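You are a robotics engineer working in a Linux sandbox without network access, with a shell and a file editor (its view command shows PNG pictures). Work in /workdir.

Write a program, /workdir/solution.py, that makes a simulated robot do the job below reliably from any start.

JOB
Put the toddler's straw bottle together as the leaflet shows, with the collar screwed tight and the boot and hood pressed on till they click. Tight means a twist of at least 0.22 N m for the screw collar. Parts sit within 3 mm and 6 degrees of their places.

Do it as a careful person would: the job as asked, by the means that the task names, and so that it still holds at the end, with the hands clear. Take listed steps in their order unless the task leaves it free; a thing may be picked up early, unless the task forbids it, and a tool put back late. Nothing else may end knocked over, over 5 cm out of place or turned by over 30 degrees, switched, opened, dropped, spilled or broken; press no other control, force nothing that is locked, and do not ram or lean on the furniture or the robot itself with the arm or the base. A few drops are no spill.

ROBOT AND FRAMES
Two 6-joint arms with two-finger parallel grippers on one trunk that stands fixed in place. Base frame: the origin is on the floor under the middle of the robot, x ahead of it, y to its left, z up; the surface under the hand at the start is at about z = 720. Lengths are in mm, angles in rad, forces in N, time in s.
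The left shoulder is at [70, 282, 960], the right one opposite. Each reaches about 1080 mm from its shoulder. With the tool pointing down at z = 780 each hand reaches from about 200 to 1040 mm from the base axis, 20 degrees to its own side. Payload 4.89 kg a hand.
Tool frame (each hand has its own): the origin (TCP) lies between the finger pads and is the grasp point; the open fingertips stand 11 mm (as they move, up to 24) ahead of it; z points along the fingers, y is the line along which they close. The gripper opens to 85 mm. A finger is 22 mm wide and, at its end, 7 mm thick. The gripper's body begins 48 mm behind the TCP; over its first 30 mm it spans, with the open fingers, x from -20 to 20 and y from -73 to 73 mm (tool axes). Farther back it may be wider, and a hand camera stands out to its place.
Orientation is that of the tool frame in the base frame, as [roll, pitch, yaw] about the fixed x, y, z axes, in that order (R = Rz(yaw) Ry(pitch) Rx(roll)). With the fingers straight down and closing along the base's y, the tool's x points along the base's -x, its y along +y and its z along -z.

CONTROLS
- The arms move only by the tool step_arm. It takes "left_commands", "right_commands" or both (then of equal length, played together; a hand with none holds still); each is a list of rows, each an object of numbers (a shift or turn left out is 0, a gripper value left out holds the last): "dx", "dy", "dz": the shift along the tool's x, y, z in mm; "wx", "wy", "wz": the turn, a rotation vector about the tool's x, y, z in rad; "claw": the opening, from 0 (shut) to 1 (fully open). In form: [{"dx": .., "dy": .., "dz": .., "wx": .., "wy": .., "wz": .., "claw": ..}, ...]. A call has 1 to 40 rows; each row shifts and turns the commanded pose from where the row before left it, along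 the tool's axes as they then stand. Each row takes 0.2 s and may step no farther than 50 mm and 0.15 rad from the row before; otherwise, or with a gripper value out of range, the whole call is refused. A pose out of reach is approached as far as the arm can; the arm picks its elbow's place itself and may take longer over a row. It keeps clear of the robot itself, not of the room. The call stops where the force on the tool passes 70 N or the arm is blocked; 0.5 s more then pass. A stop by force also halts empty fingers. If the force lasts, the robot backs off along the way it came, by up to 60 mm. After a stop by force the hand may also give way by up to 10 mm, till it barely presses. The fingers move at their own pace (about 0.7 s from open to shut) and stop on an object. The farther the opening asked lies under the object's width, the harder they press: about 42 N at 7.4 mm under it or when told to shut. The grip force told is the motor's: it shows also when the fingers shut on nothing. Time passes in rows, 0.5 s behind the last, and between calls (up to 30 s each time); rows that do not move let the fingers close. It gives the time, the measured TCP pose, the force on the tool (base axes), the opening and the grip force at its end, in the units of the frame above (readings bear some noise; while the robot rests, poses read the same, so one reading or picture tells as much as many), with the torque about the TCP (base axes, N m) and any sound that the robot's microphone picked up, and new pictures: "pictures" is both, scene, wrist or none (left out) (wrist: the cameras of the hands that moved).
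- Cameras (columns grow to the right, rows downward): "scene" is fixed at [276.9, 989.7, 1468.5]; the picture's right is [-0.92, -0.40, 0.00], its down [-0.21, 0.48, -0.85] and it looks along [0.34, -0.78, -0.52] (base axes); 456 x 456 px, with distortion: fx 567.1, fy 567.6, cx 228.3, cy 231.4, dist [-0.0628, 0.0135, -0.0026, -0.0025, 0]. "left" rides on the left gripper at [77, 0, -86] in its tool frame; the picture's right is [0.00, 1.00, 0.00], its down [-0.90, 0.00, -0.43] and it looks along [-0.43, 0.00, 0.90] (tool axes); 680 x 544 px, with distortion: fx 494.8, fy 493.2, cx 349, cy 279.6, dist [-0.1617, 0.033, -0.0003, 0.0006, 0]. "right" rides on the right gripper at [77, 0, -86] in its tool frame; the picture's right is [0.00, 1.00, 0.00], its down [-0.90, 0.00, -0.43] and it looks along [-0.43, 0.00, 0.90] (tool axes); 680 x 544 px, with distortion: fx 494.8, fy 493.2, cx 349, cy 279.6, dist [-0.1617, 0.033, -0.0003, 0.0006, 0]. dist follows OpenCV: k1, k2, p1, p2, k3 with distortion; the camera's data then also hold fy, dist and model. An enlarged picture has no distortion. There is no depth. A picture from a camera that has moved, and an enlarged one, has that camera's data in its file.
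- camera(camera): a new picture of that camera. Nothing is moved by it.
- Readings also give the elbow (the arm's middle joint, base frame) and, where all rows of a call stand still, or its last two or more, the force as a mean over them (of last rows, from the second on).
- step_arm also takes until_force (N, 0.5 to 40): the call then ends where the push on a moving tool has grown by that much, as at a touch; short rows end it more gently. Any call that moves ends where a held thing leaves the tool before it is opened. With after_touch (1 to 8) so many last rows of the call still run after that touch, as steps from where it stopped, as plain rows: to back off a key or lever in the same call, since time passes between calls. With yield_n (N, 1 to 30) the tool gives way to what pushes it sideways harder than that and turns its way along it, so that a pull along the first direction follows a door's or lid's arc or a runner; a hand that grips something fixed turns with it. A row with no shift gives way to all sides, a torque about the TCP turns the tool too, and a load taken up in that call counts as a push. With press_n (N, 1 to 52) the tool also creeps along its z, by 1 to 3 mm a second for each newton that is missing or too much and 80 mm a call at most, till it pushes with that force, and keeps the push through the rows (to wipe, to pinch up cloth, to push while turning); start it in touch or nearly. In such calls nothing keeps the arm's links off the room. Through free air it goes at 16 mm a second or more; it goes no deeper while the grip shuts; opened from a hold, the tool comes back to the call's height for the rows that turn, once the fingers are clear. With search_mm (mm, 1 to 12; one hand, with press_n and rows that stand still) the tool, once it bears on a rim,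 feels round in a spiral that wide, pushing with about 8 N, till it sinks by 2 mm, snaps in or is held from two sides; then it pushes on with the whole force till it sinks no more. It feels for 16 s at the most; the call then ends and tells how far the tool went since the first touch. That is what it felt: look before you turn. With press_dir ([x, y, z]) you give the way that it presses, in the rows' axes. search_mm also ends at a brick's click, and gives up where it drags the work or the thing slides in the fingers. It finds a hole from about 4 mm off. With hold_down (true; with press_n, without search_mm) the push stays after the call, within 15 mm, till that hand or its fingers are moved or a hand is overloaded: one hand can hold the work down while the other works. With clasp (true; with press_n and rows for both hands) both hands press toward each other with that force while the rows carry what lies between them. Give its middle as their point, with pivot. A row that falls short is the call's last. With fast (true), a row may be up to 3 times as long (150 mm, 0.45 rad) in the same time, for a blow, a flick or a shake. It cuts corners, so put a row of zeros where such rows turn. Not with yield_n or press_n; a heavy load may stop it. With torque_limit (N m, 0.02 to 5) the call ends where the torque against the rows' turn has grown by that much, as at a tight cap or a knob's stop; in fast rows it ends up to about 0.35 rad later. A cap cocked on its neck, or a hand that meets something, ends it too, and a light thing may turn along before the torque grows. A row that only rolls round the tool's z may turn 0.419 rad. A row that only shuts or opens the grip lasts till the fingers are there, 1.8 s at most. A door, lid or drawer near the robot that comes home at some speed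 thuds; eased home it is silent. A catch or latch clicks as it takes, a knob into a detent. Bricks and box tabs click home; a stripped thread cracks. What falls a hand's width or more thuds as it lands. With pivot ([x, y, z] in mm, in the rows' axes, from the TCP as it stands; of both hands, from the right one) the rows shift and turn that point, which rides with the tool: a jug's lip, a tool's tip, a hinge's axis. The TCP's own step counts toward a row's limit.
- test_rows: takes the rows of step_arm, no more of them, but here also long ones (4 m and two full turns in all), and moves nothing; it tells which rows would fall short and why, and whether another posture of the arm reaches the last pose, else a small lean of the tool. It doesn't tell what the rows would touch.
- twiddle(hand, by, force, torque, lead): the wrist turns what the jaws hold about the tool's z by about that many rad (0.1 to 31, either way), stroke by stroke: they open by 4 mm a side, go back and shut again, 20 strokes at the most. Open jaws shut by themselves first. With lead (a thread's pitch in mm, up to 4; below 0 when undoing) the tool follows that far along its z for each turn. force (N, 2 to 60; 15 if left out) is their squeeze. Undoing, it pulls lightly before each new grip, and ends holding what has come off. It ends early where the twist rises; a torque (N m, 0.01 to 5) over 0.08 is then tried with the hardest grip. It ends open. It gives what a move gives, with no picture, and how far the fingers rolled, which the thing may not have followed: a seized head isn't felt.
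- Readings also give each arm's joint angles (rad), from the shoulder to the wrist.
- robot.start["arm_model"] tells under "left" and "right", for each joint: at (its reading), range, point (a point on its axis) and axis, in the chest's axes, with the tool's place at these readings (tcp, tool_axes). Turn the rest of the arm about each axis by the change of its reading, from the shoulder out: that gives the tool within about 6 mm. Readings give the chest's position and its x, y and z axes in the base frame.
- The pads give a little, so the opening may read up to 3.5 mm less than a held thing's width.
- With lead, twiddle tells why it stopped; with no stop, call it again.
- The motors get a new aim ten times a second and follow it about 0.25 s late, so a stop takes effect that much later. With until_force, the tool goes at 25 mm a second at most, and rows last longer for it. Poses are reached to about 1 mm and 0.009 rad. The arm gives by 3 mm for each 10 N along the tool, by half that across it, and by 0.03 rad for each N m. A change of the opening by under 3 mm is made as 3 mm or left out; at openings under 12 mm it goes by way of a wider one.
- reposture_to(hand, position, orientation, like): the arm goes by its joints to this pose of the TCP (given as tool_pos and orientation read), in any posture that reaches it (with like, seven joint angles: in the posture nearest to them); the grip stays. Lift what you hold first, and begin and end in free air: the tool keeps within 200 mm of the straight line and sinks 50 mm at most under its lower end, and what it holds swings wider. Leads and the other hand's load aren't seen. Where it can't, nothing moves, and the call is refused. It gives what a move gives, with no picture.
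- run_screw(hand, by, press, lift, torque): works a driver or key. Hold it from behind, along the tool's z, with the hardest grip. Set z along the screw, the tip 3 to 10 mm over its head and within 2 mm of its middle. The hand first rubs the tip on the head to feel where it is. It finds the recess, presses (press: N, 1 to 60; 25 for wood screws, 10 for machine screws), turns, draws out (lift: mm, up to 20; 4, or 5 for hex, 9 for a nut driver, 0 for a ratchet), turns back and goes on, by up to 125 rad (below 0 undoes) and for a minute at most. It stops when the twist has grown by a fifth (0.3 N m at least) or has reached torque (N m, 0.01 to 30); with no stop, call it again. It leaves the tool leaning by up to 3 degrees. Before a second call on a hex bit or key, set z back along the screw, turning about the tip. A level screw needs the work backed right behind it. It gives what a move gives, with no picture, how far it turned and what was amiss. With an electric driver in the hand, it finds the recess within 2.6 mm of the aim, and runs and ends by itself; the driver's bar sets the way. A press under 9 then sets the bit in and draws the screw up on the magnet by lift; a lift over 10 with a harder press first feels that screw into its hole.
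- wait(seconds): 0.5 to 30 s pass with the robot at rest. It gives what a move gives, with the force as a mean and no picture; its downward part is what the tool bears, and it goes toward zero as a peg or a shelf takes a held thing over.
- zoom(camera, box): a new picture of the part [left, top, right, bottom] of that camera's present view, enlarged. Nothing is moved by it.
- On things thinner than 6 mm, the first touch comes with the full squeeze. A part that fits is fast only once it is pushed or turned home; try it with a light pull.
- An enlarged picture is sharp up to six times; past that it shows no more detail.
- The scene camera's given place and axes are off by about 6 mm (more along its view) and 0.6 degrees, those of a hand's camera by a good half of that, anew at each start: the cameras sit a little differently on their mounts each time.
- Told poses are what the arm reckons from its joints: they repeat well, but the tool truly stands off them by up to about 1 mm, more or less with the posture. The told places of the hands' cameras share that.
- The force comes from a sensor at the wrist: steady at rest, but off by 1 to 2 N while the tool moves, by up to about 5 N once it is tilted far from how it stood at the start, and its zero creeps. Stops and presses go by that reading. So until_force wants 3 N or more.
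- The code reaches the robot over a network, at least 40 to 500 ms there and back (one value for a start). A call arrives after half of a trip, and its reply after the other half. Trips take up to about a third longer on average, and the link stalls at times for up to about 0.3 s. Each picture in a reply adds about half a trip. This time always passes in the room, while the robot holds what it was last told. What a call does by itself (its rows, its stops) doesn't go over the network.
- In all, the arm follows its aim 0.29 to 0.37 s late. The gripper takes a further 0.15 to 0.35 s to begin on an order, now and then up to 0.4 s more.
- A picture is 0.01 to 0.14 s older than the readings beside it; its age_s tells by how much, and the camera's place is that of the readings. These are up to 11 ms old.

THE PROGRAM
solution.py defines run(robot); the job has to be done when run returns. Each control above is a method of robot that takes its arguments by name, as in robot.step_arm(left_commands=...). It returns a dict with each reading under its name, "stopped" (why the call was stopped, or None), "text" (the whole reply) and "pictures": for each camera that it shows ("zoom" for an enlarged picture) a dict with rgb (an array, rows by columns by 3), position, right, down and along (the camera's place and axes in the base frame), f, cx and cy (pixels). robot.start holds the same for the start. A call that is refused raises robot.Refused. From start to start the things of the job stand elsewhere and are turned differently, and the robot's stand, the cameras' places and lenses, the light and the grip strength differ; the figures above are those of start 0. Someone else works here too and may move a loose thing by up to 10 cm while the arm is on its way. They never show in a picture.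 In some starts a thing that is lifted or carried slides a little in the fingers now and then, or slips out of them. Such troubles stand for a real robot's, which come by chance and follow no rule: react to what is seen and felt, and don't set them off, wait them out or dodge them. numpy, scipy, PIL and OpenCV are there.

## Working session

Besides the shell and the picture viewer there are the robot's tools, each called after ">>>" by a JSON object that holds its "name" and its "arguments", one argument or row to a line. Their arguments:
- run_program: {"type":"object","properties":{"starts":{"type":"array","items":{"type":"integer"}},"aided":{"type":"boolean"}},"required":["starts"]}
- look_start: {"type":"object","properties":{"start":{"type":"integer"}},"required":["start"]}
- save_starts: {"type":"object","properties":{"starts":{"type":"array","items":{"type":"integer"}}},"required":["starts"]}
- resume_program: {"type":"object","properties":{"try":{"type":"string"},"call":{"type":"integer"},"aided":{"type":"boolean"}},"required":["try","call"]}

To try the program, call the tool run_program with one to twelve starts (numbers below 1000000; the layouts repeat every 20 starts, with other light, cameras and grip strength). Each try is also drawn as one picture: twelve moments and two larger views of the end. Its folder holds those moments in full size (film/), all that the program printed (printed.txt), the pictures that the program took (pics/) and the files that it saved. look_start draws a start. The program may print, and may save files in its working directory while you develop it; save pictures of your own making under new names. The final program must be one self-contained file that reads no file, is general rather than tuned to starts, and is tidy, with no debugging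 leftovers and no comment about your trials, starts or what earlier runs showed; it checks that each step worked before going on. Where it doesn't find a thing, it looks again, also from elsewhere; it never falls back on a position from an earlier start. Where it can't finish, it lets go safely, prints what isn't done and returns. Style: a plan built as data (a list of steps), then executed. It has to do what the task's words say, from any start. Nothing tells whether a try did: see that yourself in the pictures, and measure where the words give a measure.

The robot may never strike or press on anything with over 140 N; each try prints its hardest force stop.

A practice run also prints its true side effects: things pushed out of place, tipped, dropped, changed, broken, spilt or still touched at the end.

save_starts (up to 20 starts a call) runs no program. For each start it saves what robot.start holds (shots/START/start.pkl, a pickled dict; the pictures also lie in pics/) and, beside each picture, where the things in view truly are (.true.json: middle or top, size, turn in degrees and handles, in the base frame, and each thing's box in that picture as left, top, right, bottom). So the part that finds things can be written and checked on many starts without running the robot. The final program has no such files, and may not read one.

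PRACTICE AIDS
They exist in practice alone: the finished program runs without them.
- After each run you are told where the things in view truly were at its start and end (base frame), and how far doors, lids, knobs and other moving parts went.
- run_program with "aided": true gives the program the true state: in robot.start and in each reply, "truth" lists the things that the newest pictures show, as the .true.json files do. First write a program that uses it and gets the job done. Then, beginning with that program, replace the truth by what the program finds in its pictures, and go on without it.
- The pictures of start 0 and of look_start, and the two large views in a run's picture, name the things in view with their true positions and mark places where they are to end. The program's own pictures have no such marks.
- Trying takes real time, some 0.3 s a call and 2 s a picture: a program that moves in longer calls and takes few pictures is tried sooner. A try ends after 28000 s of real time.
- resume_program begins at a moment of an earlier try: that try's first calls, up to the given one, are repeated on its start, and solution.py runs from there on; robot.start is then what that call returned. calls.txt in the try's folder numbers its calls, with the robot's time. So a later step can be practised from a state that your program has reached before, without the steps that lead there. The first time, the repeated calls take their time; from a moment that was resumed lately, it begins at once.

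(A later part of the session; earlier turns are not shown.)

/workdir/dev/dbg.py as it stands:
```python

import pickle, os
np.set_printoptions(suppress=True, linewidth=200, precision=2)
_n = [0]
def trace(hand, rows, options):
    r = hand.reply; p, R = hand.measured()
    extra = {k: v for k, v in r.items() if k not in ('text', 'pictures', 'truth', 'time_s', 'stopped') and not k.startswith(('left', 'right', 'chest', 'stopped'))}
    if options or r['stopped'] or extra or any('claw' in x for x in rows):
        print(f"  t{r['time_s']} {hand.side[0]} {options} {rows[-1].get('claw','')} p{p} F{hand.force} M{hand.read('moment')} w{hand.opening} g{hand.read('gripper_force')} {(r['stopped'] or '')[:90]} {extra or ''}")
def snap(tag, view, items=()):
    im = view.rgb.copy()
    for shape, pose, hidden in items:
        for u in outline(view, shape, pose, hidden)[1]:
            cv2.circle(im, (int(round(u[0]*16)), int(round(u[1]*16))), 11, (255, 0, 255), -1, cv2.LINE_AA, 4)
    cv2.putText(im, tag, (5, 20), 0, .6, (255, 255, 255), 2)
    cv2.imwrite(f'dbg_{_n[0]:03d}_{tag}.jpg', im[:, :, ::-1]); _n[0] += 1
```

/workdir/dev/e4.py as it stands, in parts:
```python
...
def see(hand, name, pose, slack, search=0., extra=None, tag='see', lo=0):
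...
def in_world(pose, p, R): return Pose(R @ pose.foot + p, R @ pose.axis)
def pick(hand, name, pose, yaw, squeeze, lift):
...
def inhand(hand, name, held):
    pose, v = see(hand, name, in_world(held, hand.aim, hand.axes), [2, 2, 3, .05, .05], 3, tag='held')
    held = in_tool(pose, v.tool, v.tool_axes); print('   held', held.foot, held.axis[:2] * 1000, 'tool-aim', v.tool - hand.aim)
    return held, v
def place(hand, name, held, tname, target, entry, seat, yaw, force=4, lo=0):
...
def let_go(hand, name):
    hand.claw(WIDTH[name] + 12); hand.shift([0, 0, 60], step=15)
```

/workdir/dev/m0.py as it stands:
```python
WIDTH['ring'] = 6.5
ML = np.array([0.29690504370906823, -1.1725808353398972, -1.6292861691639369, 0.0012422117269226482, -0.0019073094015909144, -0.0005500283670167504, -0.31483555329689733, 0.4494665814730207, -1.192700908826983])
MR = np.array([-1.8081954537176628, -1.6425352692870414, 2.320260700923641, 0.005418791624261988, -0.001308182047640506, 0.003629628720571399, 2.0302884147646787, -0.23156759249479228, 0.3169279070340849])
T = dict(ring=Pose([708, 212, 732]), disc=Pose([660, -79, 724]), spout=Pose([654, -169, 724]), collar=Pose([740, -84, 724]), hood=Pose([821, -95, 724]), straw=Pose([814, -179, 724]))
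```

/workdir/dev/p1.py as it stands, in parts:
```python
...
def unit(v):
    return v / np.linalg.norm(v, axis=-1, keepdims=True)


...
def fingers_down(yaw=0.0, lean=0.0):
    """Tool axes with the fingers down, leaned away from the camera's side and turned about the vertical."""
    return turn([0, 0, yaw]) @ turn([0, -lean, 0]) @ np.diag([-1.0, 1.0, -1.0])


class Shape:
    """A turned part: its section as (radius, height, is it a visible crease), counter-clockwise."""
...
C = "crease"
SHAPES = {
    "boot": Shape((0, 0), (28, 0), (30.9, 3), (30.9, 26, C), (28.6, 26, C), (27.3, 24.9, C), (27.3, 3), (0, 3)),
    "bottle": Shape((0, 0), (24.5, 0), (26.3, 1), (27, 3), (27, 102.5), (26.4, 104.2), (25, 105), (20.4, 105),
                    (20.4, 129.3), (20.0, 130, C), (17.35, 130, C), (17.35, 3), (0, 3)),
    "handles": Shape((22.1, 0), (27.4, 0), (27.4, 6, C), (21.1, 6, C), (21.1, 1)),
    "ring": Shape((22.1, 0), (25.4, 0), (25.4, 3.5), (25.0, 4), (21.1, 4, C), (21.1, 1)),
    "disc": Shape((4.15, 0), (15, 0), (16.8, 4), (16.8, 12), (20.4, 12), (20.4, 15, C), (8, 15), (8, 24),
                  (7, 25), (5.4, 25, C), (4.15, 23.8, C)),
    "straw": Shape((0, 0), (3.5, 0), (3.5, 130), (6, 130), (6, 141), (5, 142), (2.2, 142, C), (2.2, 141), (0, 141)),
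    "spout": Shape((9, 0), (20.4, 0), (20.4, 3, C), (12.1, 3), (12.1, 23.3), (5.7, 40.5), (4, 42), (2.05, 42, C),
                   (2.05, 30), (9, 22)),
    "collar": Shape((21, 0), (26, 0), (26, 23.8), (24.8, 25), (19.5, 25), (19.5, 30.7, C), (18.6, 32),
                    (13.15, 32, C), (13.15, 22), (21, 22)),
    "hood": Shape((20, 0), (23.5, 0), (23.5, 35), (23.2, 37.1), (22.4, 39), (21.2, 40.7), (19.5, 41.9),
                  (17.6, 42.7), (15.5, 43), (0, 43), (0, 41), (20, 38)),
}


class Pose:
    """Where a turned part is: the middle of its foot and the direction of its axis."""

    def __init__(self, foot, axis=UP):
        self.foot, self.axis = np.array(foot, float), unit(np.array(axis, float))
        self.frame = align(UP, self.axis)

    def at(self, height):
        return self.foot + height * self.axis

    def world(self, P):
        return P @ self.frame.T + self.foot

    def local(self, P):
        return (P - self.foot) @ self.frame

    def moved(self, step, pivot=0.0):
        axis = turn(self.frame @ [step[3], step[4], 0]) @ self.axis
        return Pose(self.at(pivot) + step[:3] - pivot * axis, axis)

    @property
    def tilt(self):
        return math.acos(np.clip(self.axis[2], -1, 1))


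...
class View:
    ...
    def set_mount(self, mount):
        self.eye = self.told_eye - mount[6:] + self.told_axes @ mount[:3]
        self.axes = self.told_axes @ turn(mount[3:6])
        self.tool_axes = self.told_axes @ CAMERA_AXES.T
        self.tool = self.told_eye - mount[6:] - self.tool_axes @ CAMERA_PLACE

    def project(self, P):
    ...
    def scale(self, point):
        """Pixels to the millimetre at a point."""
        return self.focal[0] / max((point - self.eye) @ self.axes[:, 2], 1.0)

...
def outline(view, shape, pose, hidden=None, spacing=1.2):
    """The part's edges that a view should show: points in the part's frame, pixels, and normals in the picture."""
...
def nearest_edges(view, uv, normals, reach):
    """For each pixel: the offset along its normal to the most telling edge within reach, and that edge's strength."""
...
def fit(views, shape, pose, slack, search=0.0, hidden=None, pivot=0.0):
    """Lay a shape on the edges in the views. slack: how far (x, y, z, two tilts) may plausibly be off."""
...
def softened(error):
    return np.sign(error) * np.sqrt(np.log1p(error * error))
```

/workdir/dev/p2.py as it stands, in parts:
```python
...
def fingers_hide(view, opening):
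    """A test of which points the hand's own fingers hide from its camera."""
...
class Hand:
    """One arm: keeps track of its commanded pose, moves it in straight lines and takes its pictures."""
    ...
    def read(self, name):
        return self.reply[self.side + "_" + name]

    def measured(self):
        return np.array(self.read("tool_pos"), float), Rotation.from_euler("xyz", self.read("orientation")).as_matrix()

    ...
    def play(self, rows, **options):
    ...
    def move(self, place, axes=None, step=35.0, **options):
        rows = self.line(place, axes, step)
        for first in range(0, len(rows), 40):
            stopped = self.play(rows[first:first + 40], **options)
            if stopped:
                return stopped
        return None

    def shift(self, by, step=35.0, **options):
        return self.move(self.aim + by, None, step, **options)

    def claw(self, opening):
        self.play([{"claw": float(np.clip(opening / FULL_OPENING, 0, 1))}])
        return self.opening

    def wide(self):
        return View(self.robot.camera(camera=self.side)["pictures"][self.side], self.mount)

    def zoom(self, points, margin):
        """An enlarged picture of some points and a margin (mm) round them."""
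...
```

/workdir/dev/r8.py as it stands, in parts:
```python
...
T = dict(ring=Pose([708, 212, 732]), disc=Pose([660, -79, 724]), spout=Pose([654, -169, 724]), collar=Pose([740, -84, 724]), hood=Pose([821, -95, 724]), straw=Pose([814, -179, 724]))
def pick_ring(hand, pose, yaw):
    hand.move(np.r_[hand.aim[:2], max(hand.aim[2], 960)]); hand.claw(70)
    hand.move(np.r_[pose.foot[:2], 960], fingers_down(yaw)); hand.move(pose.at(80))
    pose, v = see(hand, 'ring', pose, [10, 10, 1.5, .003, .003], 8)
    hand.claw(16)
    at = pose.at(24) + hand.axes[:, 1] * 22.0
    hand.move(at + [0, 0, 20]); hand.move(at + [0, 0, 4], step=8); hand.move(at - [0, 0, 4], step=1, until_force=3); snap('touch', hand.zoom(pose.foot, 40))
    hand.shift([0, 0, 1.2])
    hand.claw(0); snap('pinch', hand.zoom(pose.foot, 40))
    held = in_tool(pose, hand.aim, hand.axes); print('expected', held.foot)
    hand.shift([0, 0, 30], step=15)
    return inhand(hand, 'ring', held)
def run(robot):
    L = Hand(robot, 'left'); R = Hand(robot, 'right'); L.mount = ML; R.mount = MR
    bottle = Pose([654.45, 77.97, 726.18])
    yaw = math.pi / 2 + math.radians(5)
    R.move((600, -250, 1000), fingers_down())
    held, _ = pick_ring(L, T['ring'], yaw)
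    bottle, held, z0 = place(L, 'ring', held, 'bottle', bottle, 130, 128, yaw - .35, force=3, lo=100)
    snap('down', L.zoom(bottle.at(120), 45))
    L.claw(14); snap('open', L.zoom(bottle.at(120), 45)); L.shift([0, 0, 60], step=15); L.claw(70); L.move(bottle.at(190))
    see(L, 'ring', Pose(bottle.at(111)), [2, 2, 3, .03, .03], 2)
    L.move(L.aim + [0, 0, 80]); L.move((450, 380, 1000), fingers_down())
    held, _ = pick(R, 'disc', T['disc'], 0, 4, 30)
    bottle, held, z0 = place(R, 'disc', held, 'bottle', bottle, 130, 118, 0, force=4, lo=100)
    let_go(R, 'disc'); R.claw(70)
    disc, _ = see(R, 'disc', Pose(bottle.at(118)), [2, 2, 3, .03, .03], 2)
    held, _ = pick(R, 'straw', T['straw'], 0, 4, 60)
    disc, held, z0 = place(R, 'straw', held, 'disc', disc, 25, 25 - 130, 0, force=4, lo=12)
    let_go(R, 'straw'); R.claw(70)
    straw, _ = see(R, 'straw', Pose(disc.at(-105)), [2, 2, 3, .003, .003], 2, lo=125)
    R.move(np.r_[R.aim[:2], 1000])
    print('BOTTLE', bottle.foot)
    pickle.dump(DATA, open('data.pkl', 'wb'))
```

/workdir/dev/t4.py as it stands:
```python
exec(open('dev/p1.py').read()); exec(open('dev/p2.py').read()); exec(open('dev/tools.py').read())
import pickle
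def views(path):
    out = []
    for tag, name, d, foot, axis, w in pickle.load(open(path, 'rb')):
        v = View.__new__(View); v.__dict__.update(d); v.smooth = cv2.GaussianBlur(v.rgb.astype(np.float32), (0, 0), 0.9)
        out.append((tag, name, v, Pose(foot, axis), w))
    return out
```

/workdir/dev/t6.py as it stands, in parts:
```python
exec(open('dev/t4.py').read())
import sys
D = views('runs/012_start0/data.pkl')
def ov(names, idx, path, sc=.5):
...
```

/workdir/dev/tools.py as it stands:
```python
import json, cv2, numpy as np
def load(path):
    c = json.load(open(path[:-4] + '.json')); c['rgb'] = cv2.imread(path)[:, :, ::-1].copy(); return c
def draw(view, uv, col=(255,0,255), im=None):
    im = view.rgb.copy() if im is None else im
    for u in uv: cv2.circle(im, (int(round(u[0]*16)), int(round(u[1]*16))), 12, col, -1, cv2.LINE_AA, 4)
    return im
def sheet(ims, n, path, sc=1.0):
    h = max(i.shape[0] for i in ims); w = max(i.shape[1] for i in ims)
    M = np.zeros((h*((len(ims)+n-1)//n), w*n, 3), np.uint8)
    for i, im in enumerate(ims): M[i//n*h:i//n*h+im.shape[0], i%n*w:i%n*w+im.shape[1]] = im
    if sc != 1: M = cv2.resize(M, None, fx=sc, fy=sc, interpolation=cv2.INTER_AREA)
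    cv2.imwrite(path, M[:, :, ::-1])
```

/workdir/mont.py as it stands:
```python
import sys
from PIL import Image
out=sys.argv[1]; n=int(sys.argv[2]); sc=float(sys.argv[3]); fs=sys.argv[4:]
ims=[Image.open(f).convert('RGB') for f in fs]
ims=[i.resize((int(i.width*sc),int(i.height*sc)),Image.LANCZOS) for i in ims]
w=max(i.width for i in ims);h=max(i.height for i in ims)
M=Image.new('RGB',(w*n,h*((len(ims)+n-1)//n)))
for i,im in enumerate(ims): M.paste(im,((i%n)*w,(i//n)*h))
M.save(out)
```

View /tmp/m.png

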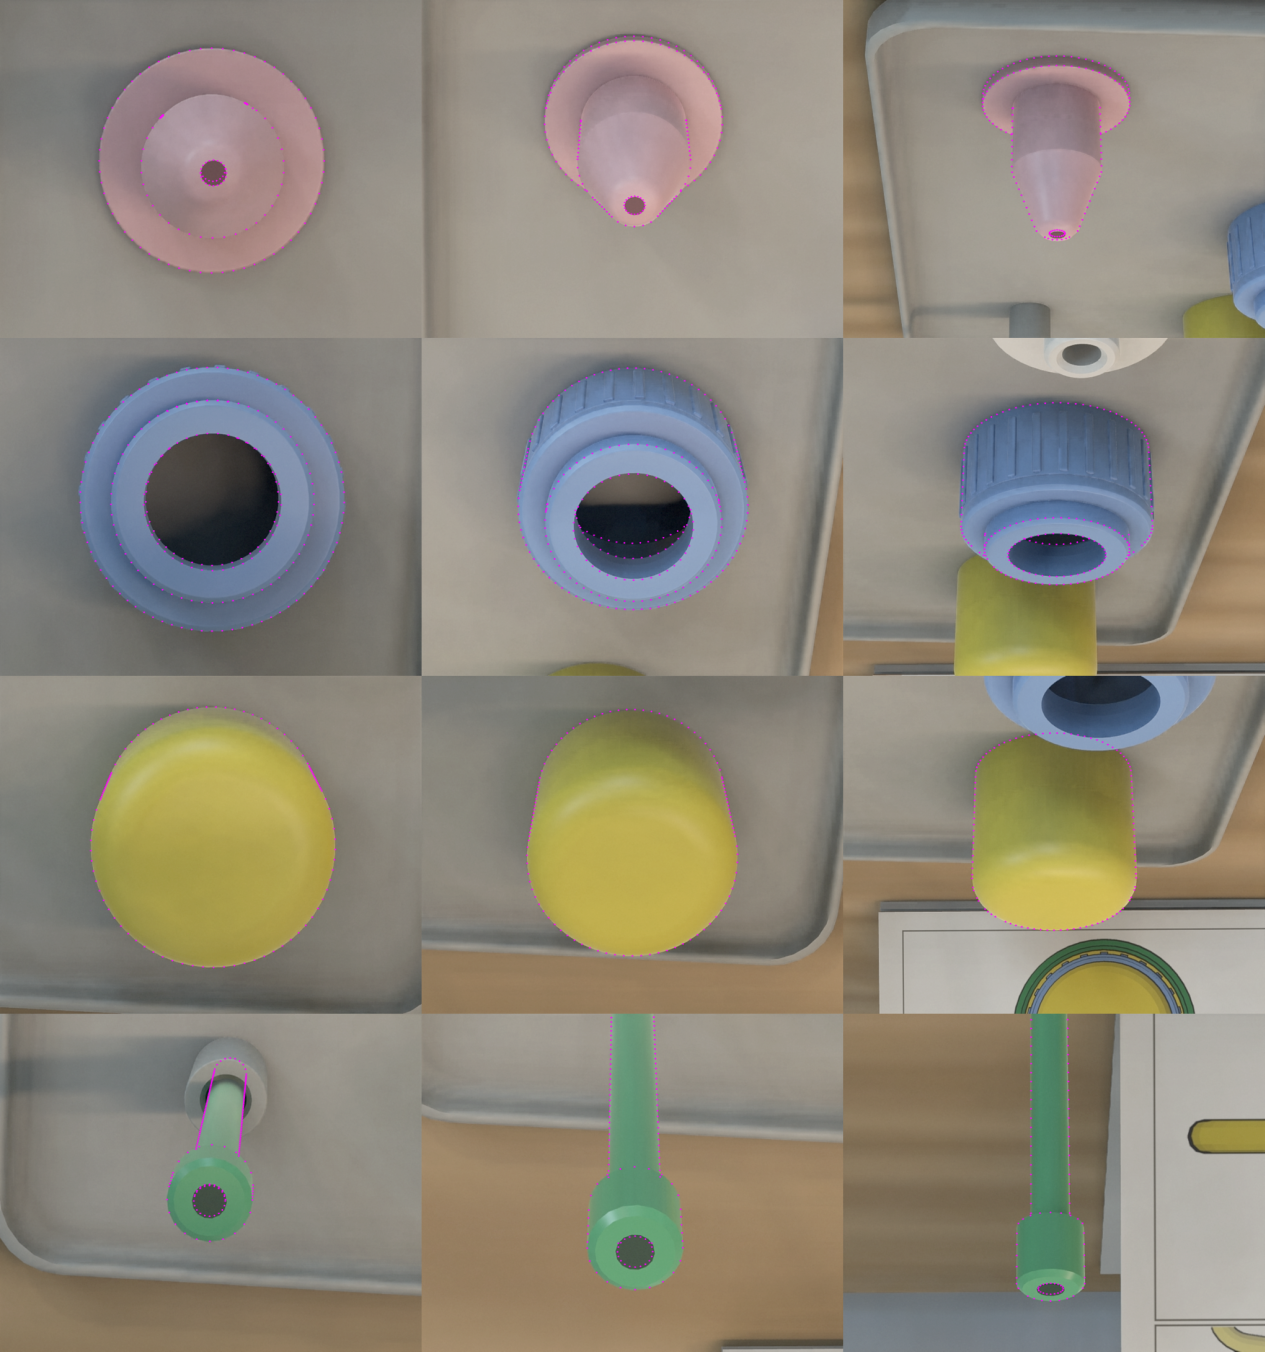

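```bash
cd /workdir && cat > dev/t7.py <<'EOF'
exec(open('dev/t4.py').read())
np.set_printoptions(suppress=True, precision=2, linewidth=200)
from scipy.sparse import lil_matrix
D = views('runs/012_start0/data.pkl')
SEC = {
 'boot': ("(0,0),(R-c,0),(R,c),(R,H,C),(a,H,C),(i,H-d,C),(i,5),(0,5)", dict(R=30.9,c=3,H=26,a=28.6,i=27.3,d=1.1)),
 'bottle': ("(0,0),(R-c,0),(R-.29*c,.29*c),(R,c),(R,S-s),(R-.29*s,S-.29*s),(R-s,S),(n,S),(n,H-e),(n-e,H,C),(m,H,C),(m,3),(0,3)", dict(R=27,c=3,S=105,s=2.2,n=20.4,e=.6,H=130,m=17.35)),
 'handles': ("(i+1,0),(R,0),(R,H,C),(i,H,C),(i,1)", dict(R=27.4,H=6,i=21.1)),
 'ring': ("(i+b,0),(R-e,0),(R,e),(R,H-f),(R-f,H),(i+c,H),(i,H-d),(i,b)", dict(R=25.4,H=4,i=21.1,b=.3,c=.8,d=.8,e=.2,f=.2)),
 'disc': ("(h,0),(p-c,0),(p,d),(p,F),(R,F),(R,T,C),(B,T),(B,H-e),(B-e,H),(k,H,C),(h,H-g,C)", dict(h=4.15,p=16.8,c=1.8,d=4,F=12,R=20.4,T=15,B=8,e=1,H=25,k=5.4,g=1.2)),
 'straw': ("(0,0),(t,0),(t,F),(R,F),(R,H-e),(R-e,H),(h,H,C),(h,141),(0,141)", dict(t=3.4,F=130,R=6,H=142,e=1,h=2.2)),
 'spout': ("(9,0),(R,0),(R,T,C),(B,T),(B,S),(a,b),(c,H),(h,H,C),(h,30),(9,22)", dict(R=20.4,T=3,B=12.1,S=23.3,a=5.7,b=40.5,c=4,H=42,h=2.05)),
 'collar': ("(21,0),(R0,0),(R,2),(R,S-c),(R-c,S),(B,S),(B,H-e,C),(B-f,H),(h,H,C),(h,u),(21,u)", dict(R0=25.5,R=26,S=25,c=1.2,B=19.5,H=32,e=1.3,f=.9,h=13.15,u=22)),
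 'hood': ("(20,0),(R,0),(R,H-c),(R-.034*c,H-.741*c),(R-.134*c,H-.5*c),(R-.293*c,H-.293*c),(R-.5*c,H-.134*c),(R-.741*c,H-.034*c),(R-c,H),(0,H),(0,41),(20,38)", dict(R=23.5,H=43,c=8)),
}
names = list(SEC); off = {}; p0 = []
for n in names: off[n] = len(p0); p0 += list(SEC[n][1].values())
p0 = np.array(p0, float); NP = len(p0)
code = {n: compile(SEC[n][0], 'x', 'eval') for n in names}
def section(n, p): return eval(code[n], dict(zip(SEC[n][1], p[off[n]:]), C=C))
def pts(n, p): return np.array([s[:2] for s in section(n, p)], float)
feet = {n: [d for d in D if d[1] == n][0][3].foot.copy() for n in names}
sig = np.array([.3 if k == 'H' else 1.0 for n in names for k in SEC[n][1]])
NV = len(D); x = np.zeros(NP + 18 + 5 * 9 + 3 * NV)
M0 = {'left': D[0][2], 'right': D[-1][2]}
exec(open('dev/m0.py').read().split('T = ')[0].replace("WIDTH['ring'] = 6.5", ''))
def unpack(x):
    return p0 + x[:NP], {'left': ML + x[NP:NP + 9], 'right': MR + x[NP + 9:NP + 18]}, {n: Pose(feet[n]).moved(x[NP + 18 + 5 * i:][:5], SHAPES[n].height * .8) for i, n in enumerate(names)}, x[NP + 63:].reshape(-1, 3)
prior = np.r_[sig, [3] * 3, [.01] * 3, [1, 1, 1], [3] * 3, [.01] * 3, [1, 1, 1], np.concatenate([[2, 2, .15] + [.02 if n == 'straw' else .0005] * 2 for n in names]), [.2] * (3 * NV)]
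for it, reach in enumerate([1.2, .7, .45, .35, .3]):
    p, M, poses, dv = unpack(x); matches = []
    shp = {n: Shape(*section(n, p)) for n in names}
    for k, (side, n, v, _, w) in enumerate(D):
        v.set_mount(M[side] + np.r_[[0] * 6, dv[k]])
        pose = poses[n]
        if it == 0: pose = fit([v], shp[n], pose, [3, 3, 1, .002, .002], 3, fingers_hide(v, w), shp[n].height * .8).pose
        P, uv, nr = outline(v, shp[n], pose, fingers_hide(v, w), 1.5)
        if n == 'straw': m = P[:, 2] > 45; P, uv, nr = P[m], uv[m], nr[m]
        sc = v.scale(pose.at(shp[n].height * .8))
        o, s = nearest_edges(v, uv, nr, max((reach if it else .6) * sc, 1.5))
        wt = np.sqrt(np.clip((s - 1) / 8, 0, 1)) / (.1 * sc)
        rz = np.c_[np.hypot(P[:, 0], P[:, 1]), P[:, 2]]; A = shp[n].points; B = np.roll(A, -1, 0) - A
        t = (((rz[:, None] - A) * B).sum(-1) / (B * B).sum(-1)).clip(0, 1); seg = np.linalg.norm(rz[:, None] - A - t[..., None] * B, axis=-1).argmin(1)
        matches.append((seg, t[np.arange(len(seg)), seg], P[:, :2] / rz[:, :1], uv + nr * o[:, None], nr, wt))
    def res(x):
        p, M, poses, dv = unpack(x); PP = {n: pts(n, p) for n in names}; out = []
        for k, ((side, n, v, _, w), (seg, t, u, seen, nr, wt)) in enumerate(zip(D, matches)):
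            v.set_mount(M[side] + np.r_[[0] * 6, dv[k]]); A = PP[n]
            rz = A[seg] + t[:, None] * (np.roll(A, -1, 0) - A)[seg]
            e = ((v.project(poses[n].world(np.c_[u * rz[:, :1], rz[:, 1]])) - seen) * nr).sum(1) * wt
            out.append(.5 * softened(e))
        return np.concatenate(out + [x / prior])
    r = least_squares(res, x, x_scale=prior, max_nfev=7); x = r.x; print(it, r.cost, flush=True)
p, M, poses, dv = unpack(x)
for n in names: print(n, dict(zip(SEC[n][1], p[off[n]:].round(2).tolist())), poses[n].foot, poses[n].axis[:2] * 1000)
for s in M: print(s, M[s][:3], M[s][3:6] * 1000, M[s][6:])
print('dv', dv.std(0)); print(dv.reshape(-1, 5, 3).mean(0)); print(dv.reshape(-1, 5, 3).mean(1))
pickle.dump(({n: section(n, p) for n in names}, M), open('dev/bundle.pkl', 'wb'))
EOF
time python3 dev/t7.py
```

```text
0 681.6248003746902
1 636.2808089815046
2 564.37391433272
3 540.9953382123773
4 535.1955708230353
boot {'R': 31.06, 'c': 2.82, 'H': 25.89, 'a': 28.86, 'i': 27.43, 'd': 1.29} [653.82  79.07 719.97] [-0.08  0.11]
bottle {'R': 27.07, 'c': 2.6, 'S': 104.08, 's': 1.75, 'n': 20.48, 'e': 0.02, 'H': 129.93, 'm': 17.59} [700.11 306.54 723.95] [-0.9  0.1]
handles {'R': 27.55, 'H': 5.83, 'i': 21.3} [830.03 257.86 786.04] [-0.09  0.07]
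ring {'R': 25.52, 'H': 4.0, 'i': 21.34, 'b': 0.72, 'c': 0.69, 'd': 0.69, 'e': 0.13, 'f': 0.17} [708.53 211.88 732.07] [-0.08  0.2 ]
disc {'h': 4.15, 'p': 16.82, 'c': 1.82, 'd': 2.94, 'F': 12.07, 'R': 20.32, 'T': 14.72, 'B': 8.04, 'e': 1.1, 'H': 25.0, 'k': 5.38, 'g': 1.24} [659.83 -79.35 723.98] [-0.08  0.11]
straw {'t': 3.51, 'F': 129.76, 'R': 6.02, 'H': 141.95, 'e': 1.14, 'h': 2.43} [ 813.97 -179.6   724.03] [-1.78  0.99]
spout {'R': 20.29, 'T': 2.87, 'B': 12.04, 'S': 23.37, 'a': 5.63, 'b': 40.51, 'c': 3.94, 'H': 42.26, 'h': 2.02} [ 654.02 -169.2   723.93] [-0.07  0.37]
collar {'R0': 26.09, 'R': 26.09, 'S': 25.89, 'c': 1.21, 'B': 19.57, 'H': 31.94, 'e': 1.05, 'f': 0.98, 'h': 13.18, 'u': 22.63} [739.8  -84.49 723.96] [-0.19  0.17]
hood {'R': 23.62, 'H': 42.89, 'c': 9.35} [821.22 -94.66 724.13] [-0.28  0.13]
left [ 0.69 -2.15 -2.73] [-2.29 -3.69  1.61] [-0.48  0.05 -0.67]
right [-1.72 -1.99  0.93] [ 4.18 -2.16  5.52] [ 2.2  -0.28  1.68]
dv [0.1  0.19 0.13]
[[-0.02 -0.22 -0.07]
 [ 0.04 -0.02 -0.12]
 [-0.07 -0.08  0.01]
 [ 0.07  0.09  0.12]
 [-0.02  0.23  0.07]]
[[-0.   -0.   -0.02]
 [ 0.   -0.   -0.02]
 [ 0.   -0.    0.02]
 [ 0.   -0.    0.01]
 [ 0.    0.    0.  ]
 [-0.   -0.   -0.01]
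 [ 0.   -0.   -0.03]
 [-0.   -0.   -0.02]
 [ 0.    0.    0.05]
 [-0.   -0.    0.01]]
real	0m49.647s
user	0m59.541s
sys	0m0.755s
```

```bash
cd /workdir && python3 - <<'EOF'
s = open('dev/p1.py').read()
a = s.index('SHAPES = {'); b = s.index('class Pose:')
s = s[:a] + '''SHAPES = {
    "boot": Shape((0, 0), (28.2, 0), (31, 2.8), (31, 26, C), (28.8, 26, C), (27.4, 24.6, C), (27.4, 5), (0, 5)),
    "bottle": Shape((0, 0), (24.4, 0), (26.3, 0.8), (27.05, 2.6), (27.05, 102.3), (26.5, 103.5), (25.3, 104),
                    (20.45, 104), (20.45, 130, C), (17.55, 130, C), (17.55, 3), (0, 3)),
    "handles": Shape((22.3, 0), (27.5, 0), (27.5, 5.9, C), (21.25, 5.9, C), (21.25, 1)),
    "ring": Shape((22, 0), (25.3, 0), (25.5, 0.2), (25.5, 3.8), (25.3, 4), (22, 4), (21.3, 3.3), (21.3, 0.7)),
    "disc": Shape((4.15, 0), (15, 0), (16.8, 2.9), (16.8, 12), (20.3, 12), (20.3, 14.75, C), (8, 14.75), (8, 23.9),
                  (6.9, 25), (5.4, 25, C), (4.15, 23.75, C)),
    "straw": Shape((0, 0), (3.5, 0), (3.5, 129.8), (6, 129.8), (6, 140.8), (4.9, 142), (2.45, 142, C), (2.45, 141),
                   (0, 141)),
    "spout": Shape((9, 0), (20.3, 0), (20.3, 2.85, C), (12, 2.85), (12, 23.3), (5.6, 40.5), (3.95, 42.2),
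                   (2, 42.2, C), (2, 30), (9, 22)),
    "collar": Shape((21, 0), (26.05, 0), (26.05, 24.7), (24.85, 25.9), (19.55, 25.9), (19.55, 30.9, C), (18.6, 32),
                    (13.2, 32, C), (13.2, 22.6), (21, 22.6)),
    "hood": Shape((20, 0), (23.6, 0), (23.6, 33.6), (23.3, 36), (22.35, 38.3), (20.85, 40.2), (18.9, 41.7),
                  (16.7, 42.6), (14.25, 43), (0, 43), (0, 41), (20, 38)),
}


''' + s[b:]
open('dev/p1.py','w').write(s)
import pickle
_, M = pickle.load(open('dev/bundle.pkl','rb'))
m = open('dev/m0.py').read().split('\n')
m[1] = 'ML = np.array(%s)' % [round(float(v),5) for v in M['left']]; m[2] = 'MR = np.array(%s)' % [round(float(v),5) for v in M['right']]
open('dev/m0.py','w').write('\n'.join(m))
r = open('dev/r8.py').read(); r = r[r.index('def pick_ring'):]
r = r.replace("; snap('touch', hand.zoom(pose.foot, 40))", "").replace("    hand.shift([0, 0, 1.2])\n", "").replace("hand.claw(0); snap('pinch', hand.zoom(pose.foot, 40))", "hand.claw(0)")
r = r.replace("hand.shift([0, 0, 30], step=15)", "hand.shift([0, 0, 6], step=2); hand.shift([0, 0, 30], step=15)").replace('726.18', '725')
r = r.replace("    R.move(np.r_[R.aim[:2], 1000])\n", """    held, _ = pick(R, 'spout', T['spout'], 0, 4, 30)
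    disc, held, z0 = place(R, 'spout', held, 'disc', disc, 37, 15, 0, force=4, lo=12)
    let_go(R, 'spout'); R.claw(70)
    spout, _ = see(R, 'spout', Pose(disc.at(15)), [2, 2, 3, .03, .03], 2)
    held, _ = pick(R, 'collar', T['collar'], 0, 8, 30)
    spout, held, z0 = place(R, 'collar', held, 'spout', spout, 42, -20, 0, force=4)
    held, v = inhand(R, 'collar', held); print('collar foot over bottle', in_world(held, v.tool, v.tool_axes).foot - bottle.foot)
""")
open('dev/r8.py','w').write(r)
EOF
cat dev/p1.py dev/p2.py dev/dbg.py dev/e4.py dev/m0.py dev/r8.py > solution.py
```

```text
(no output)
```

>>> {"name": "resume_program", "arguments": {
  "try": "009_start0",
  "call": 105,
  "aided": true
}}

```text
start 0: the program ran to its end; ended at 375 s after 132 calls; force stops 0; side effects: sippy collar is still touched; picture: runs/013_start0/film.png
truly, at the start (base frame, mm): bottle boot middle [654.0, 79.0, 733.0], turned 163.0 degrees; handle ring middle [830.0, 258.0, 760.0], turned -85.0 degrees; neck ring middle [708.0, 212.0, 734.0], turned 5.0 degrees; straw disc middle [660.0, -79.0, 736.0], turned -4.0 degrees; valve straw middle [814.0, -179.0, 795.0], turned -4.0 degrees; drinking spout middle [654.0, -169.0, 745.0], turned -4.0 degrees; toddler bottle middle [700.0, 307.0, 789.0], turned -85.0 degrees; screw collar middle [740.0, -84.0, 740.0], turned -4.0 degrees; spout hood middle [821.0, -95.0, 745.0], turned -4.0 degrees; lid parts tray middle [737.0, -129.0, 742.0], turned -94.0 degrees; straw bottle tray middle [764.0, 262.0, 756.0], turned -85.0 degrees
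truly, at the end (base frame, mm): bottle boot middle [655.0, 80.0, 733.0], turned 164.0 degrees; handle ring middle [655.0, 80.0, 803.0], turned -105.0 degrees; neck ring middle [654.0, 79.0, 837.0], turned -12.0 degrees; drinking spout middle [654.0, 80.0, 879.0], turned -2.0 degrees; toddler bottle middle [655.0, 80.0, 790.0], turned -101.0 degrees; screw collar middle [655.0, 79.0, 863.0], turned -7.0 degrees; spout hood middle [821.0, -95.0, 745.0], turned -4.0 degrees; straw bottle tray middle [764.0, 262.0, 756.0], turned -85.0 degrees; lid parts tray middle [737.0, -129.0, 742.0], turned -94.0 degrees; straw bottle leaflet middle [1010.0, 50.0, 853.0], turned -90.0 degrees
0.09  1.82] sup 0.98
err [-0.21  0.46 -7.11] axis [-2.5 -0. ]
held spout [654.55  79.05 882.16] d [ 0.12 -0.26 -1.17] axis [-1.91 -0.55] sup 0.98
   held [-0.77 -0.37 29.11] [-21.5    0.13] tool-aim [-0.05 -0.28 -1.19]
left [-0.06 -0.25  0.39]
  t334.6 r {'until_force': 4}  p[653.3  79.1 887.7] F[-0.1 -0.3  0.5] M[0.06, -0.02, 0.02] w23.7 g10.6 stopped in row 15 (right hand): the force on the tool changed by as much as was asked; the 
foot over target foot 13.808414266312866 seat 15
  t336.5 r {} 0.4258823529411765 p[653.3  79.1 887.8] F[ 0.  -0.5  0.5] M[0.06, 0.0, 0.02] w36.4 g0.0  
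  t340.2 r {} 0.8235294117647058 p[653.4  79.3 948.1] F[ 0.1 -0.6 -0.2] M[0.09, 0.0, 0.0] w70.5 g0.0  
see spout [654.03  78.66 858.34] d [-0.47 -0.1  -0.21] axis [-0.41  2.39] sup 1.0
  t345.6 r {} 0.848235294117647 p[739.4 -83.9 960.7] F[-0.4 -0.1  0. ] M[0.03, -0.06, 0.0] w70.5 g0.1  
see collar [739.46 -84.47 724.38] d [-0.54 -0.47  0.38] axis [-0.33  0.54] sup 0.89
  t350.5 r {} 0.7529411764705882 p[740.2 -83.9 831.6] F[ 0.  -0.4  0.4] M[0.06, -0.01, 0.02] w64.5 g0.1  
  t354.1 r {'until_force': 6}  p[740.  -84.1 750.9] F[-0.2 -0.6  0.6] M[0.09, -0.05, 0.02] w64.5 g0.1  
  t356.6 r {} 0.5176470588235295 p[740.  -84.1 750.9] F[-0.8 -0.8  3.4] M[0.12, -0.08, 0.01] w52.0 g40.9  
expected [-0.01 -0.01 25.32] [ 0.  0. -1.]
held collar [739.15 -84.35 753.55] d [-0.3   0.12 -0.83] axis [-1.71  4.12] sup 0.92
   held [ 0.32 -0.45 25.36] [-0.72  1.79] tool-aim [-0.04  0.62 -0.79]
target spout [654.1   78.88 858.4 ] d [0.07 0.22 0.06] axis [-0.3   2.38] sup 0.99
held collar [654.    79.13 909.96] d [-0.08  0.13 -0.44] axis [-7.02 -1.13] sup 0.92
   held [ 0.28 -0.43 25.33] [0.92 1.58] tool-aim [-0.26  0.09 -0.47]
near spout [654.25  78.8  858.41] d [ 0.15 -0.08  0.01] axis [-0.28  2.39] sup 0.99
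err [ 0.1  -0.14 -7.55] axis [-6.88 -1.03]
held collar [654.22  79.22 902.39] d [-0.01  0.34 -0.5 ] axis [-7.05 -1.08] sup 0.93
   held [ 0.28 -0.42 25.32] [0.73 1.25] tool-aim [-0.14  0.32 -0.51]
left [-0.13 -0.24  0.02]
  t374.2 r {'until_force': 4}  p[654.9  79.7 874.4] F[-0.1 -0.1  1.7] M[0.0, -0.02, 0.01] w51.5 g40.2 stopped in row 17 (right hand): the force on the tool changed by as much as was asked; the 
foot over target foot -10.81891784888478 seat -20
held collar [654.08  79.4  847.73] d [-0.55  0.08 -1.35] axis [-1.39 -2.62] sup 0.8
   held [ 0.43 -0.34 25.22] [-4.16 -1.03] tool-aim [-0.52  0.   -1.45]
collar foot over bottle [ -0.22   0.84 122.02]
BOTTLE [654.31  78.56 725.71]
```

```bash
cd /workdir/runs/013_start0 && grep -v -e '{} 0\.[0-9]* .* g0\.[0-9] ' printed.txt | cut -c1-150; python3 /workdir/mont.py /tmp/m.png 3 0.6 dbg_*near_bottle* dbg_*down* dbg_*open* dbg_*see_ring* $(ls dbg_*collar* | tail -1); tail -1 calls.txt
```

```text
see ring [708.83 211.81 732.55] d [ 0.83 -0.19  0.55] axis [-0.48  0.66] sup 0.99
  t190.3 l {'until_force': 3}  p[686.9 209.6 755.9] F[-0.3 -0.7  1.3] M[0.09, -0.01, 0.0] w16.4 g0.1 stopped in row 8 (left hand): the force on the to
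  t192.2 l {} 0.0 p[686.9 209.6 756. ] F[-0.1 -0.5  0.9] M[0.05, 0.03, -0.01] w6.5 g40.9  
expected [ -0.29 -22.04  23.35]
held ring [709.63 211.96 769.04] d [0.81 0.15 0.49] axis [-35.63  -3.13] sup 1.0
   held [  0.43 -22.77  22.7 ] [-3.36 35.48] tool-aim [ 0.01  0.77 -0.16]
target bottle [654.72  78.08 725.83] d [0.27 0.11 0.83] axis [-0.97  1.23] sup 0.82
held ring [654.33  78.58 864.73] d [-0.26  0.33 -1.1 ] axis [ 3.77 -1.79] sup 1.0
   held [  0.42 -22.76  22.71] [-5.18 33.91] tool-aim [-0.2   0.25 -1.03]
near bottle [654.51  78.05 725.83] d [-0.2  -0.02  0.  ] axis [-1.05  1.36] sup 0.92
err [ 0.26 -0.34 -6.9 ] axis [ 3.76 -1.81]
held ring [655.26  78.94 858.39] d [ 0.43  1.03 -0.52] axis [ 4.49 -3.13] sup 0.99
   held [  0.42 -22.76  22.73] [-3.79 32.64] tool-aim [ 0.46  0.97 -0.45]
left [-0.67 -0.7  -0.57]
  t208.0 l {'until_force': 3}  p[634.3  84.2 879.4] F[-0.4 -0.5  1.9] M[0.09, -0.03, -0.01] w6.5 g41.4 stopped in row 4 (left hand): the force on the 
foot over target foot 129.5650167115158 seat 128
see ring [654.64  77.87 835.24] d [ 0.03 -0.34 -1.59] axis [-13.09 -32.84] sup 0.72
see disc [659.67 -79.39 724.45] d [-0.33 -0.39  0.45] axis [0.33 0.42] sup 0.98
  t234.5 r {'until_force': 6}  p[660.2 -79.2 765.5] F[-0.4 -0.6  0.4] M[0.08, -0.08, 0.0] w28.1 g0.0  
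  t236.8 r {} 0.1411764705882353 p[660.2 -79.2 765.5] F[-0.5 -0.3  0.4] M[0.06, -0.09, 0.0] w16.1 g19.8  
expected [ 0.01 -0.02 40.47] [-0.  0. -1.]
held disc [659.07 -79.49 754.44] d [-0.6  -0.1  -0.01] axis [1.24 2.1 ] sup 0.98
   held [ 0.81 -0.36 39.93] [-5.86  1.78] tool-aim [ 0.02  0.26 -0.54]
target bottle [654.31  78.56 725.71] d [-0.41  0.49 -0.12] axis [-0.62  0.61] sup 0.86
held disc [654.38  78.89 865.4 ] d [ 0.15  0.24 -0.3 ] axis [-4.53  1.39] sup 0.91
   held [ 0.95 -0.35 39.85] [-7.6   0.87] tool-aim [ 0.04  0.33 -0.38]
near bottle [654.13  78.56 725.7 ] d [-0.18 -0.   -0.  ] axis [-0.57  0.46] sup 0.88
err [-0.14 -0.14 -7.79] axis [-4.44  1.44]
held disc [654.46  78.83 857.85] d [ 0.51  0.32 -0.15] axis [-4.12  0.83] sup 0.94
   held [ 0.93 -0.34 39.88] [-7.74  0.22] tool-aim [ 0.25  0.39 -0.11]
left [-0.23 -0.18 -0.15]
  t252.7 r {'until_force': 4}  p[655.4  79.  885. ] F[ 0.  -0.4  1. ] M[0.07, -0.02, 0.02] w16.1 g19.8 stopped in row 10 (right hand): the force on th
foot over target foot 118.04589753689572 seat 118
see disc [654.51  78.74 843.42] d [ 0.28  0.1  -0.28] axis [0.01 1.46] sup 0.97
see straw [ 813.03 -179.56  723.97] d [-0.97 -0.56 -0.03] axis [3.3  1.22] sup 0.82
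  t272.5 r {'until_force': 6}  p[ 813.  -179.3  879.4] F[-0.1 -0.3 -0.2] M[0.05, -0.03, 0.01] w23.9 g0.0  
  t274.1 r {} 0.09411764705882353 p[ 813.  -179.3  879.4] F[-0.1 -0.1  0.2] M[0.01, -0.03, 0.01] w12.0 g19.6  
expected [  0.51  -0.19 155.03] [-0.  0. -1.]
held straw [ 812.9  -179.75  784.41] d [-0.14 -0.19  0.44] axis [-1.71 -0.64] sup 0.99
   held [ -0.54   0.04 153.55] [-0.18 -2.59] tool-aim [-1.48 -0.12 -1.03]
target disc [654.63  78.69 843.23] d [ 0.11 -0.05 -0.19] axis [-0.07  1.62] sup 0.97
held straw [655.04  79.21 875.92] d [ 0.41  0.46 -2.32] axis [-1.23 -0.88] sup 0.98
   held [ -0.83  -0.05 154.1 ] [-1.29 -2.48] tool-aim [-0.24  0.39 -1.77]
near disc [654.53  78.55 843.23] d [-0.1  -0.14 -0.  ] axis [-0.08  1.6 ] sup 0.98
err [-0.32 -0.49 -5.79] axis [-1.27 -0.99]
held straw [654.76  79.3  870.04] d [ 0.17  1.13 -1.86] axis [-0.17 -0.88] sup 0.99
   held [ -0.9   -0.04 154.36] [-2.17 -2.61] tool-aim [-0.23  0.98 -1.6 ]
left [-0.13 -0.56  0.19]
  t296.1 r {'until_force': 4}  p[654.4  78.6 893.5] F[-0.4 -0.4  0.8] M[0.06, -0.07, 0.0] w12.0 g19.3 stopped in row 35 (right hand): the force on the
foot over target foot -105.39482806058265 seat -105
see straw [654.96  78.51 738.53] d [ 0.33 -0.02  0.3 ] axis [-0.06  0.13] sup 0.65
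see spout [ 653.99 -169.43  724.01] d [-0.01 -0.43  0.01] axis [0.18 1.23] sup 0.94
  t315.3 r {'until_force': 6}  p[ 653.8 -168.3  753.7] F[ 0.  -0.7  0.3] M[0.1, -0.02, 0.02] w36.9 g0.0  
  t316.9 r {} 0.2376470588235294 p[ 653.7 -168.3  753.7] F[ 0.  -0.5  0. ] M[0.07, 0.0, 0.0] w23.7 g12.5  
expected [ 0.01 -0.04 29.63] [-0.  0. -1.]
held spout [ 654.15 -169.62  753.35] d [ 0.16 -0.19 -0.66] axis [14.9   2.56] sup 0.99
   held [-0.65 -0.42 29.01] [-16.66   0.45] tool-aim [-0.55  0.25 -1.28]
target disc [654.5   78.74 843.55] d [-0.13  0.04  0.32] axis [-0.14  1.79] sup 0.82
held spout [654.8   78.34 889.57] d [ 0.31 -0.48 -0.99] axis [-2.5   0.05] sup 0.98
   held [-0.8  -0.39 29.12] [-21.11   0.7 ] tool-aim [-0.04 -0.51 -0.88]
near disc [654.43  78.88 843.56] d [-0.07  0.14  0.01] axis [-0.09  1.82] sup 0.98
err [-0.21  0.46 -7.11] axis [-2.5 -0. ]
held spout [654.55  79.05 882.16] d [ 0.12 -0.26 -1.17] axis [-1.91 -0.55] sup 0.98
   held [-0.77 -0.37 29.11] [-21.5    0.13] tool-aim [-0.05 -0.28 -1.19]
left [-0.06 -0.25  0.39]
  t334.6 r {'until_force': 4}  p[653.3  79.1 887.7] F[-0.1 -0.3  0.5] M[0.06, -0.02, 0.02] w23.7 g10.6 stopped in row 15 (right hand): the force on th
foot over target foot 13.808414266312866 seat 15
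see spout [654.03  78.66 858.34] d [-0.47 -0.1  -0.21] axis [-0.41  2.39] sup 1.0
see collar [739.46 -84.47 724.38] d [-0.54 -0.47  0.38] axis [-0.33  0.54] sup 0.89
  t354.1 r {'until_force': 6}  p[740.  -84.1 750.9] F[-0.2 -0.6  0.6] M[0.09, -0.05, 0.02] w64.5 g0.1  
  t356.6 r {} 0.5176470588235295 p[740.  -84.1 750.9] F[-0.8 -0.8  3.4] M[0.12, -0.08, 0.01] w52.0 g40.9  
expected [-0.01 -0.01 25.32] [ 0.  0. -1.]
held collar [739.15 -84.35 753.55] d [-0.3   0.12 -0.83] axis [-1.71  4.12] sup 0.92
   held [ 0.32 -0.45 25.36] [-0.72  1.79] tool-aim [-0.04  0.62 -0.79]
target spout [654.1   78.88 858.4 ] d [0.07 0.22 0.06] axis [-0.3   2.38] sup 0.99
held collar [654.    79.13 909.96] d [-0.08  0.13 -0.44] axis [-7.02 -1.13] sup 0.92
   held [ 0.28 -0.43 25.33] [0.92 1.58] tool-aim [-0.26  0.09 -0.47]
near spout [654.25  78.8  858.41] d [ 0.15 -0.08  0.01] axis [-0.28  2.39] sup 0.99
err [ 0.1  -0.14 -7.55] axis [-6.88 -1.03]
held collar [654.22  79.22 902.39] d [-0.01  0.34 -0.5 ] axis [-7.05 -1.08] sup 0.93
   held [ 0.28 -0.42 25.32] [0.73 1.25] tool-aim [-0.14  0.32 -0.51]
left [-0.13 -0.24  0.02]
  t374.2 r {'until_force': 4}  p[654.9  79.7 874.4] F[-0.1 -0.1  1.7] M[0.0, -0.02, 0.01] w51.5 g40.2 stopped in row 17 (right hand): the force on the
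foot over target foot -10.81891784888478 seat -20
held collar [654.08  79.4  847.73] d [-0.55  0.08 -1.35] axis [-1.39 -2.62] sup 0.8
   held [ 0.43 -0.34 25.22] [-4.16 -1.03] tool-aim [-0.52  0.   -1.45]
collar foot over bottle [ -0.22   0.84 122.02]
BOTTLE [654.31  78.56 725.71]
237 374.6 s zoom
```

View /tmp/m.png

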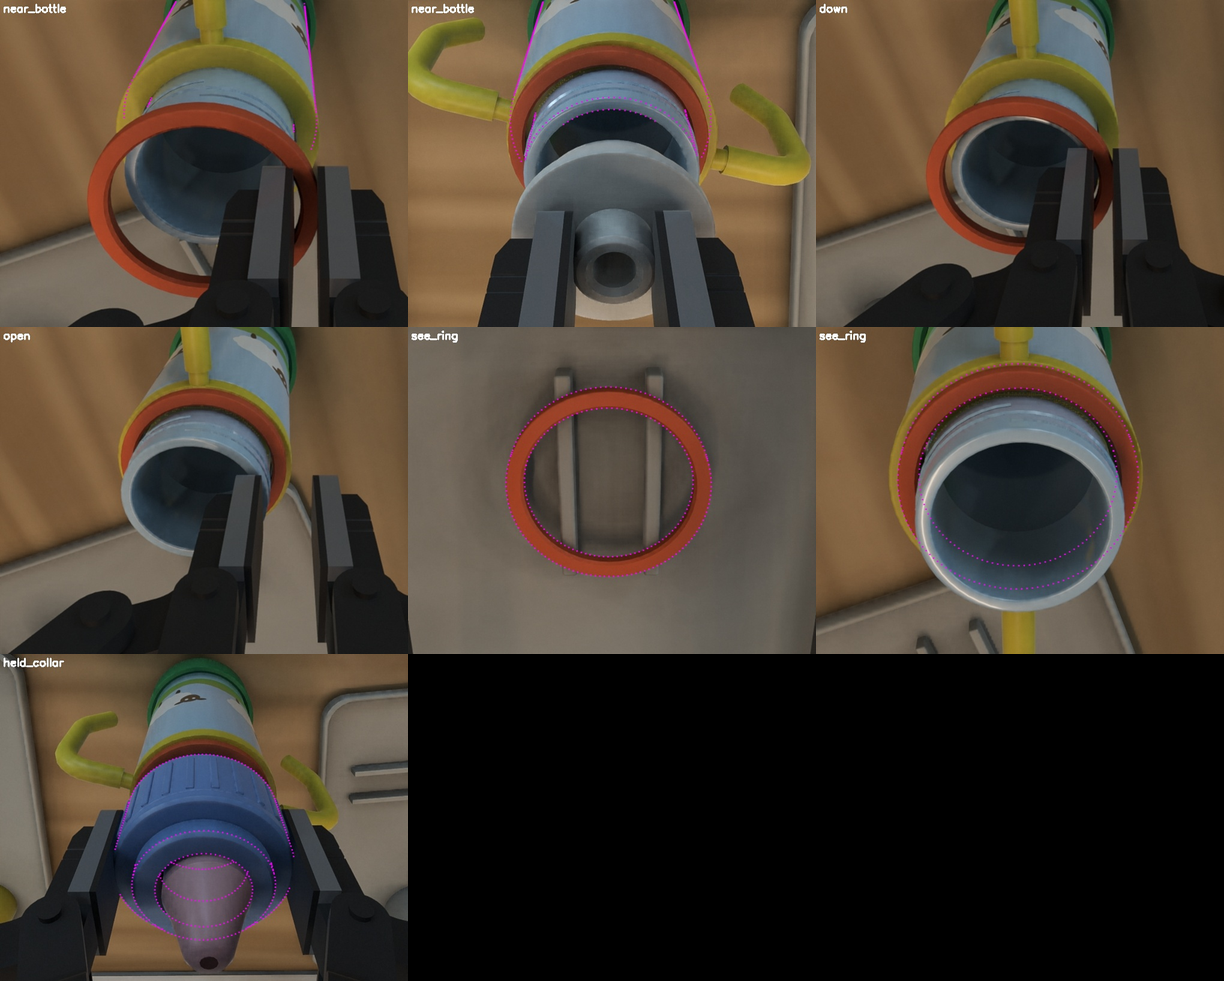

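```bash
cd /workdir && cat > dev/r11.py <<'EOF'
def tr(robot, hand, tag):
    r = robot.camera(camera='scene')
    print(tag, [(t['name'][:9], t['centre'], t['yaw'], t.get('tilt')) for t in r['truth'] if t['name'] in ('bottle boot', 'toddler bottle', 'screw collar', 'handle ring')])
def run(robot):
    L = Hand(robot, 'left'); R = Hand(robot, 'right'); L.mount = ML; R.mount = MR
    bottle = Pose([654.6, 78.3, 725])
    axes = fingers_down(math.radians(-15), math.radians(55)); ahead = unit(axes[:, 2] * [1, 1, 0])
    at = bottle.at(40) - 8 * ahead
    L.claw(64)
    L.move(at - 70 * ahead + [0, 0, 130], axes); print('a', L.measured()[0], L.read('joint angles'))
    L.move(at - 70 * ahead, step=20, until_force=5); snap('hold0', L.wide())
    L.move(at, step=10, until_force=4); snap('hold1', L.wide())
    L.claw(46); tr(robot, R, 'held')
    print('R joints', R.read('joint angles'))
    R.claw(62); R.move(R.aim, fingers_down(1.2)); R.claw(44)
    total = 0
    for stroke in range(8):
        for k in range(6):
            s = R.play([{'wz': .2}] * 2, press_n=5, torque_limit=.25); total += .4
            if s: break
        tr(robot, R, f'stroke {stroke} total {total:.1f}')
        if s: break
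        R.claw(62); R.move(R.aim, fingers_down(1.2)); R.claw(44)
EOF
cat dev/p1.py dev/p2.py dev/dbg.py dev/e4.py dev/m0.py dev/r11.py > solution.py
```

```text
(no output)
```

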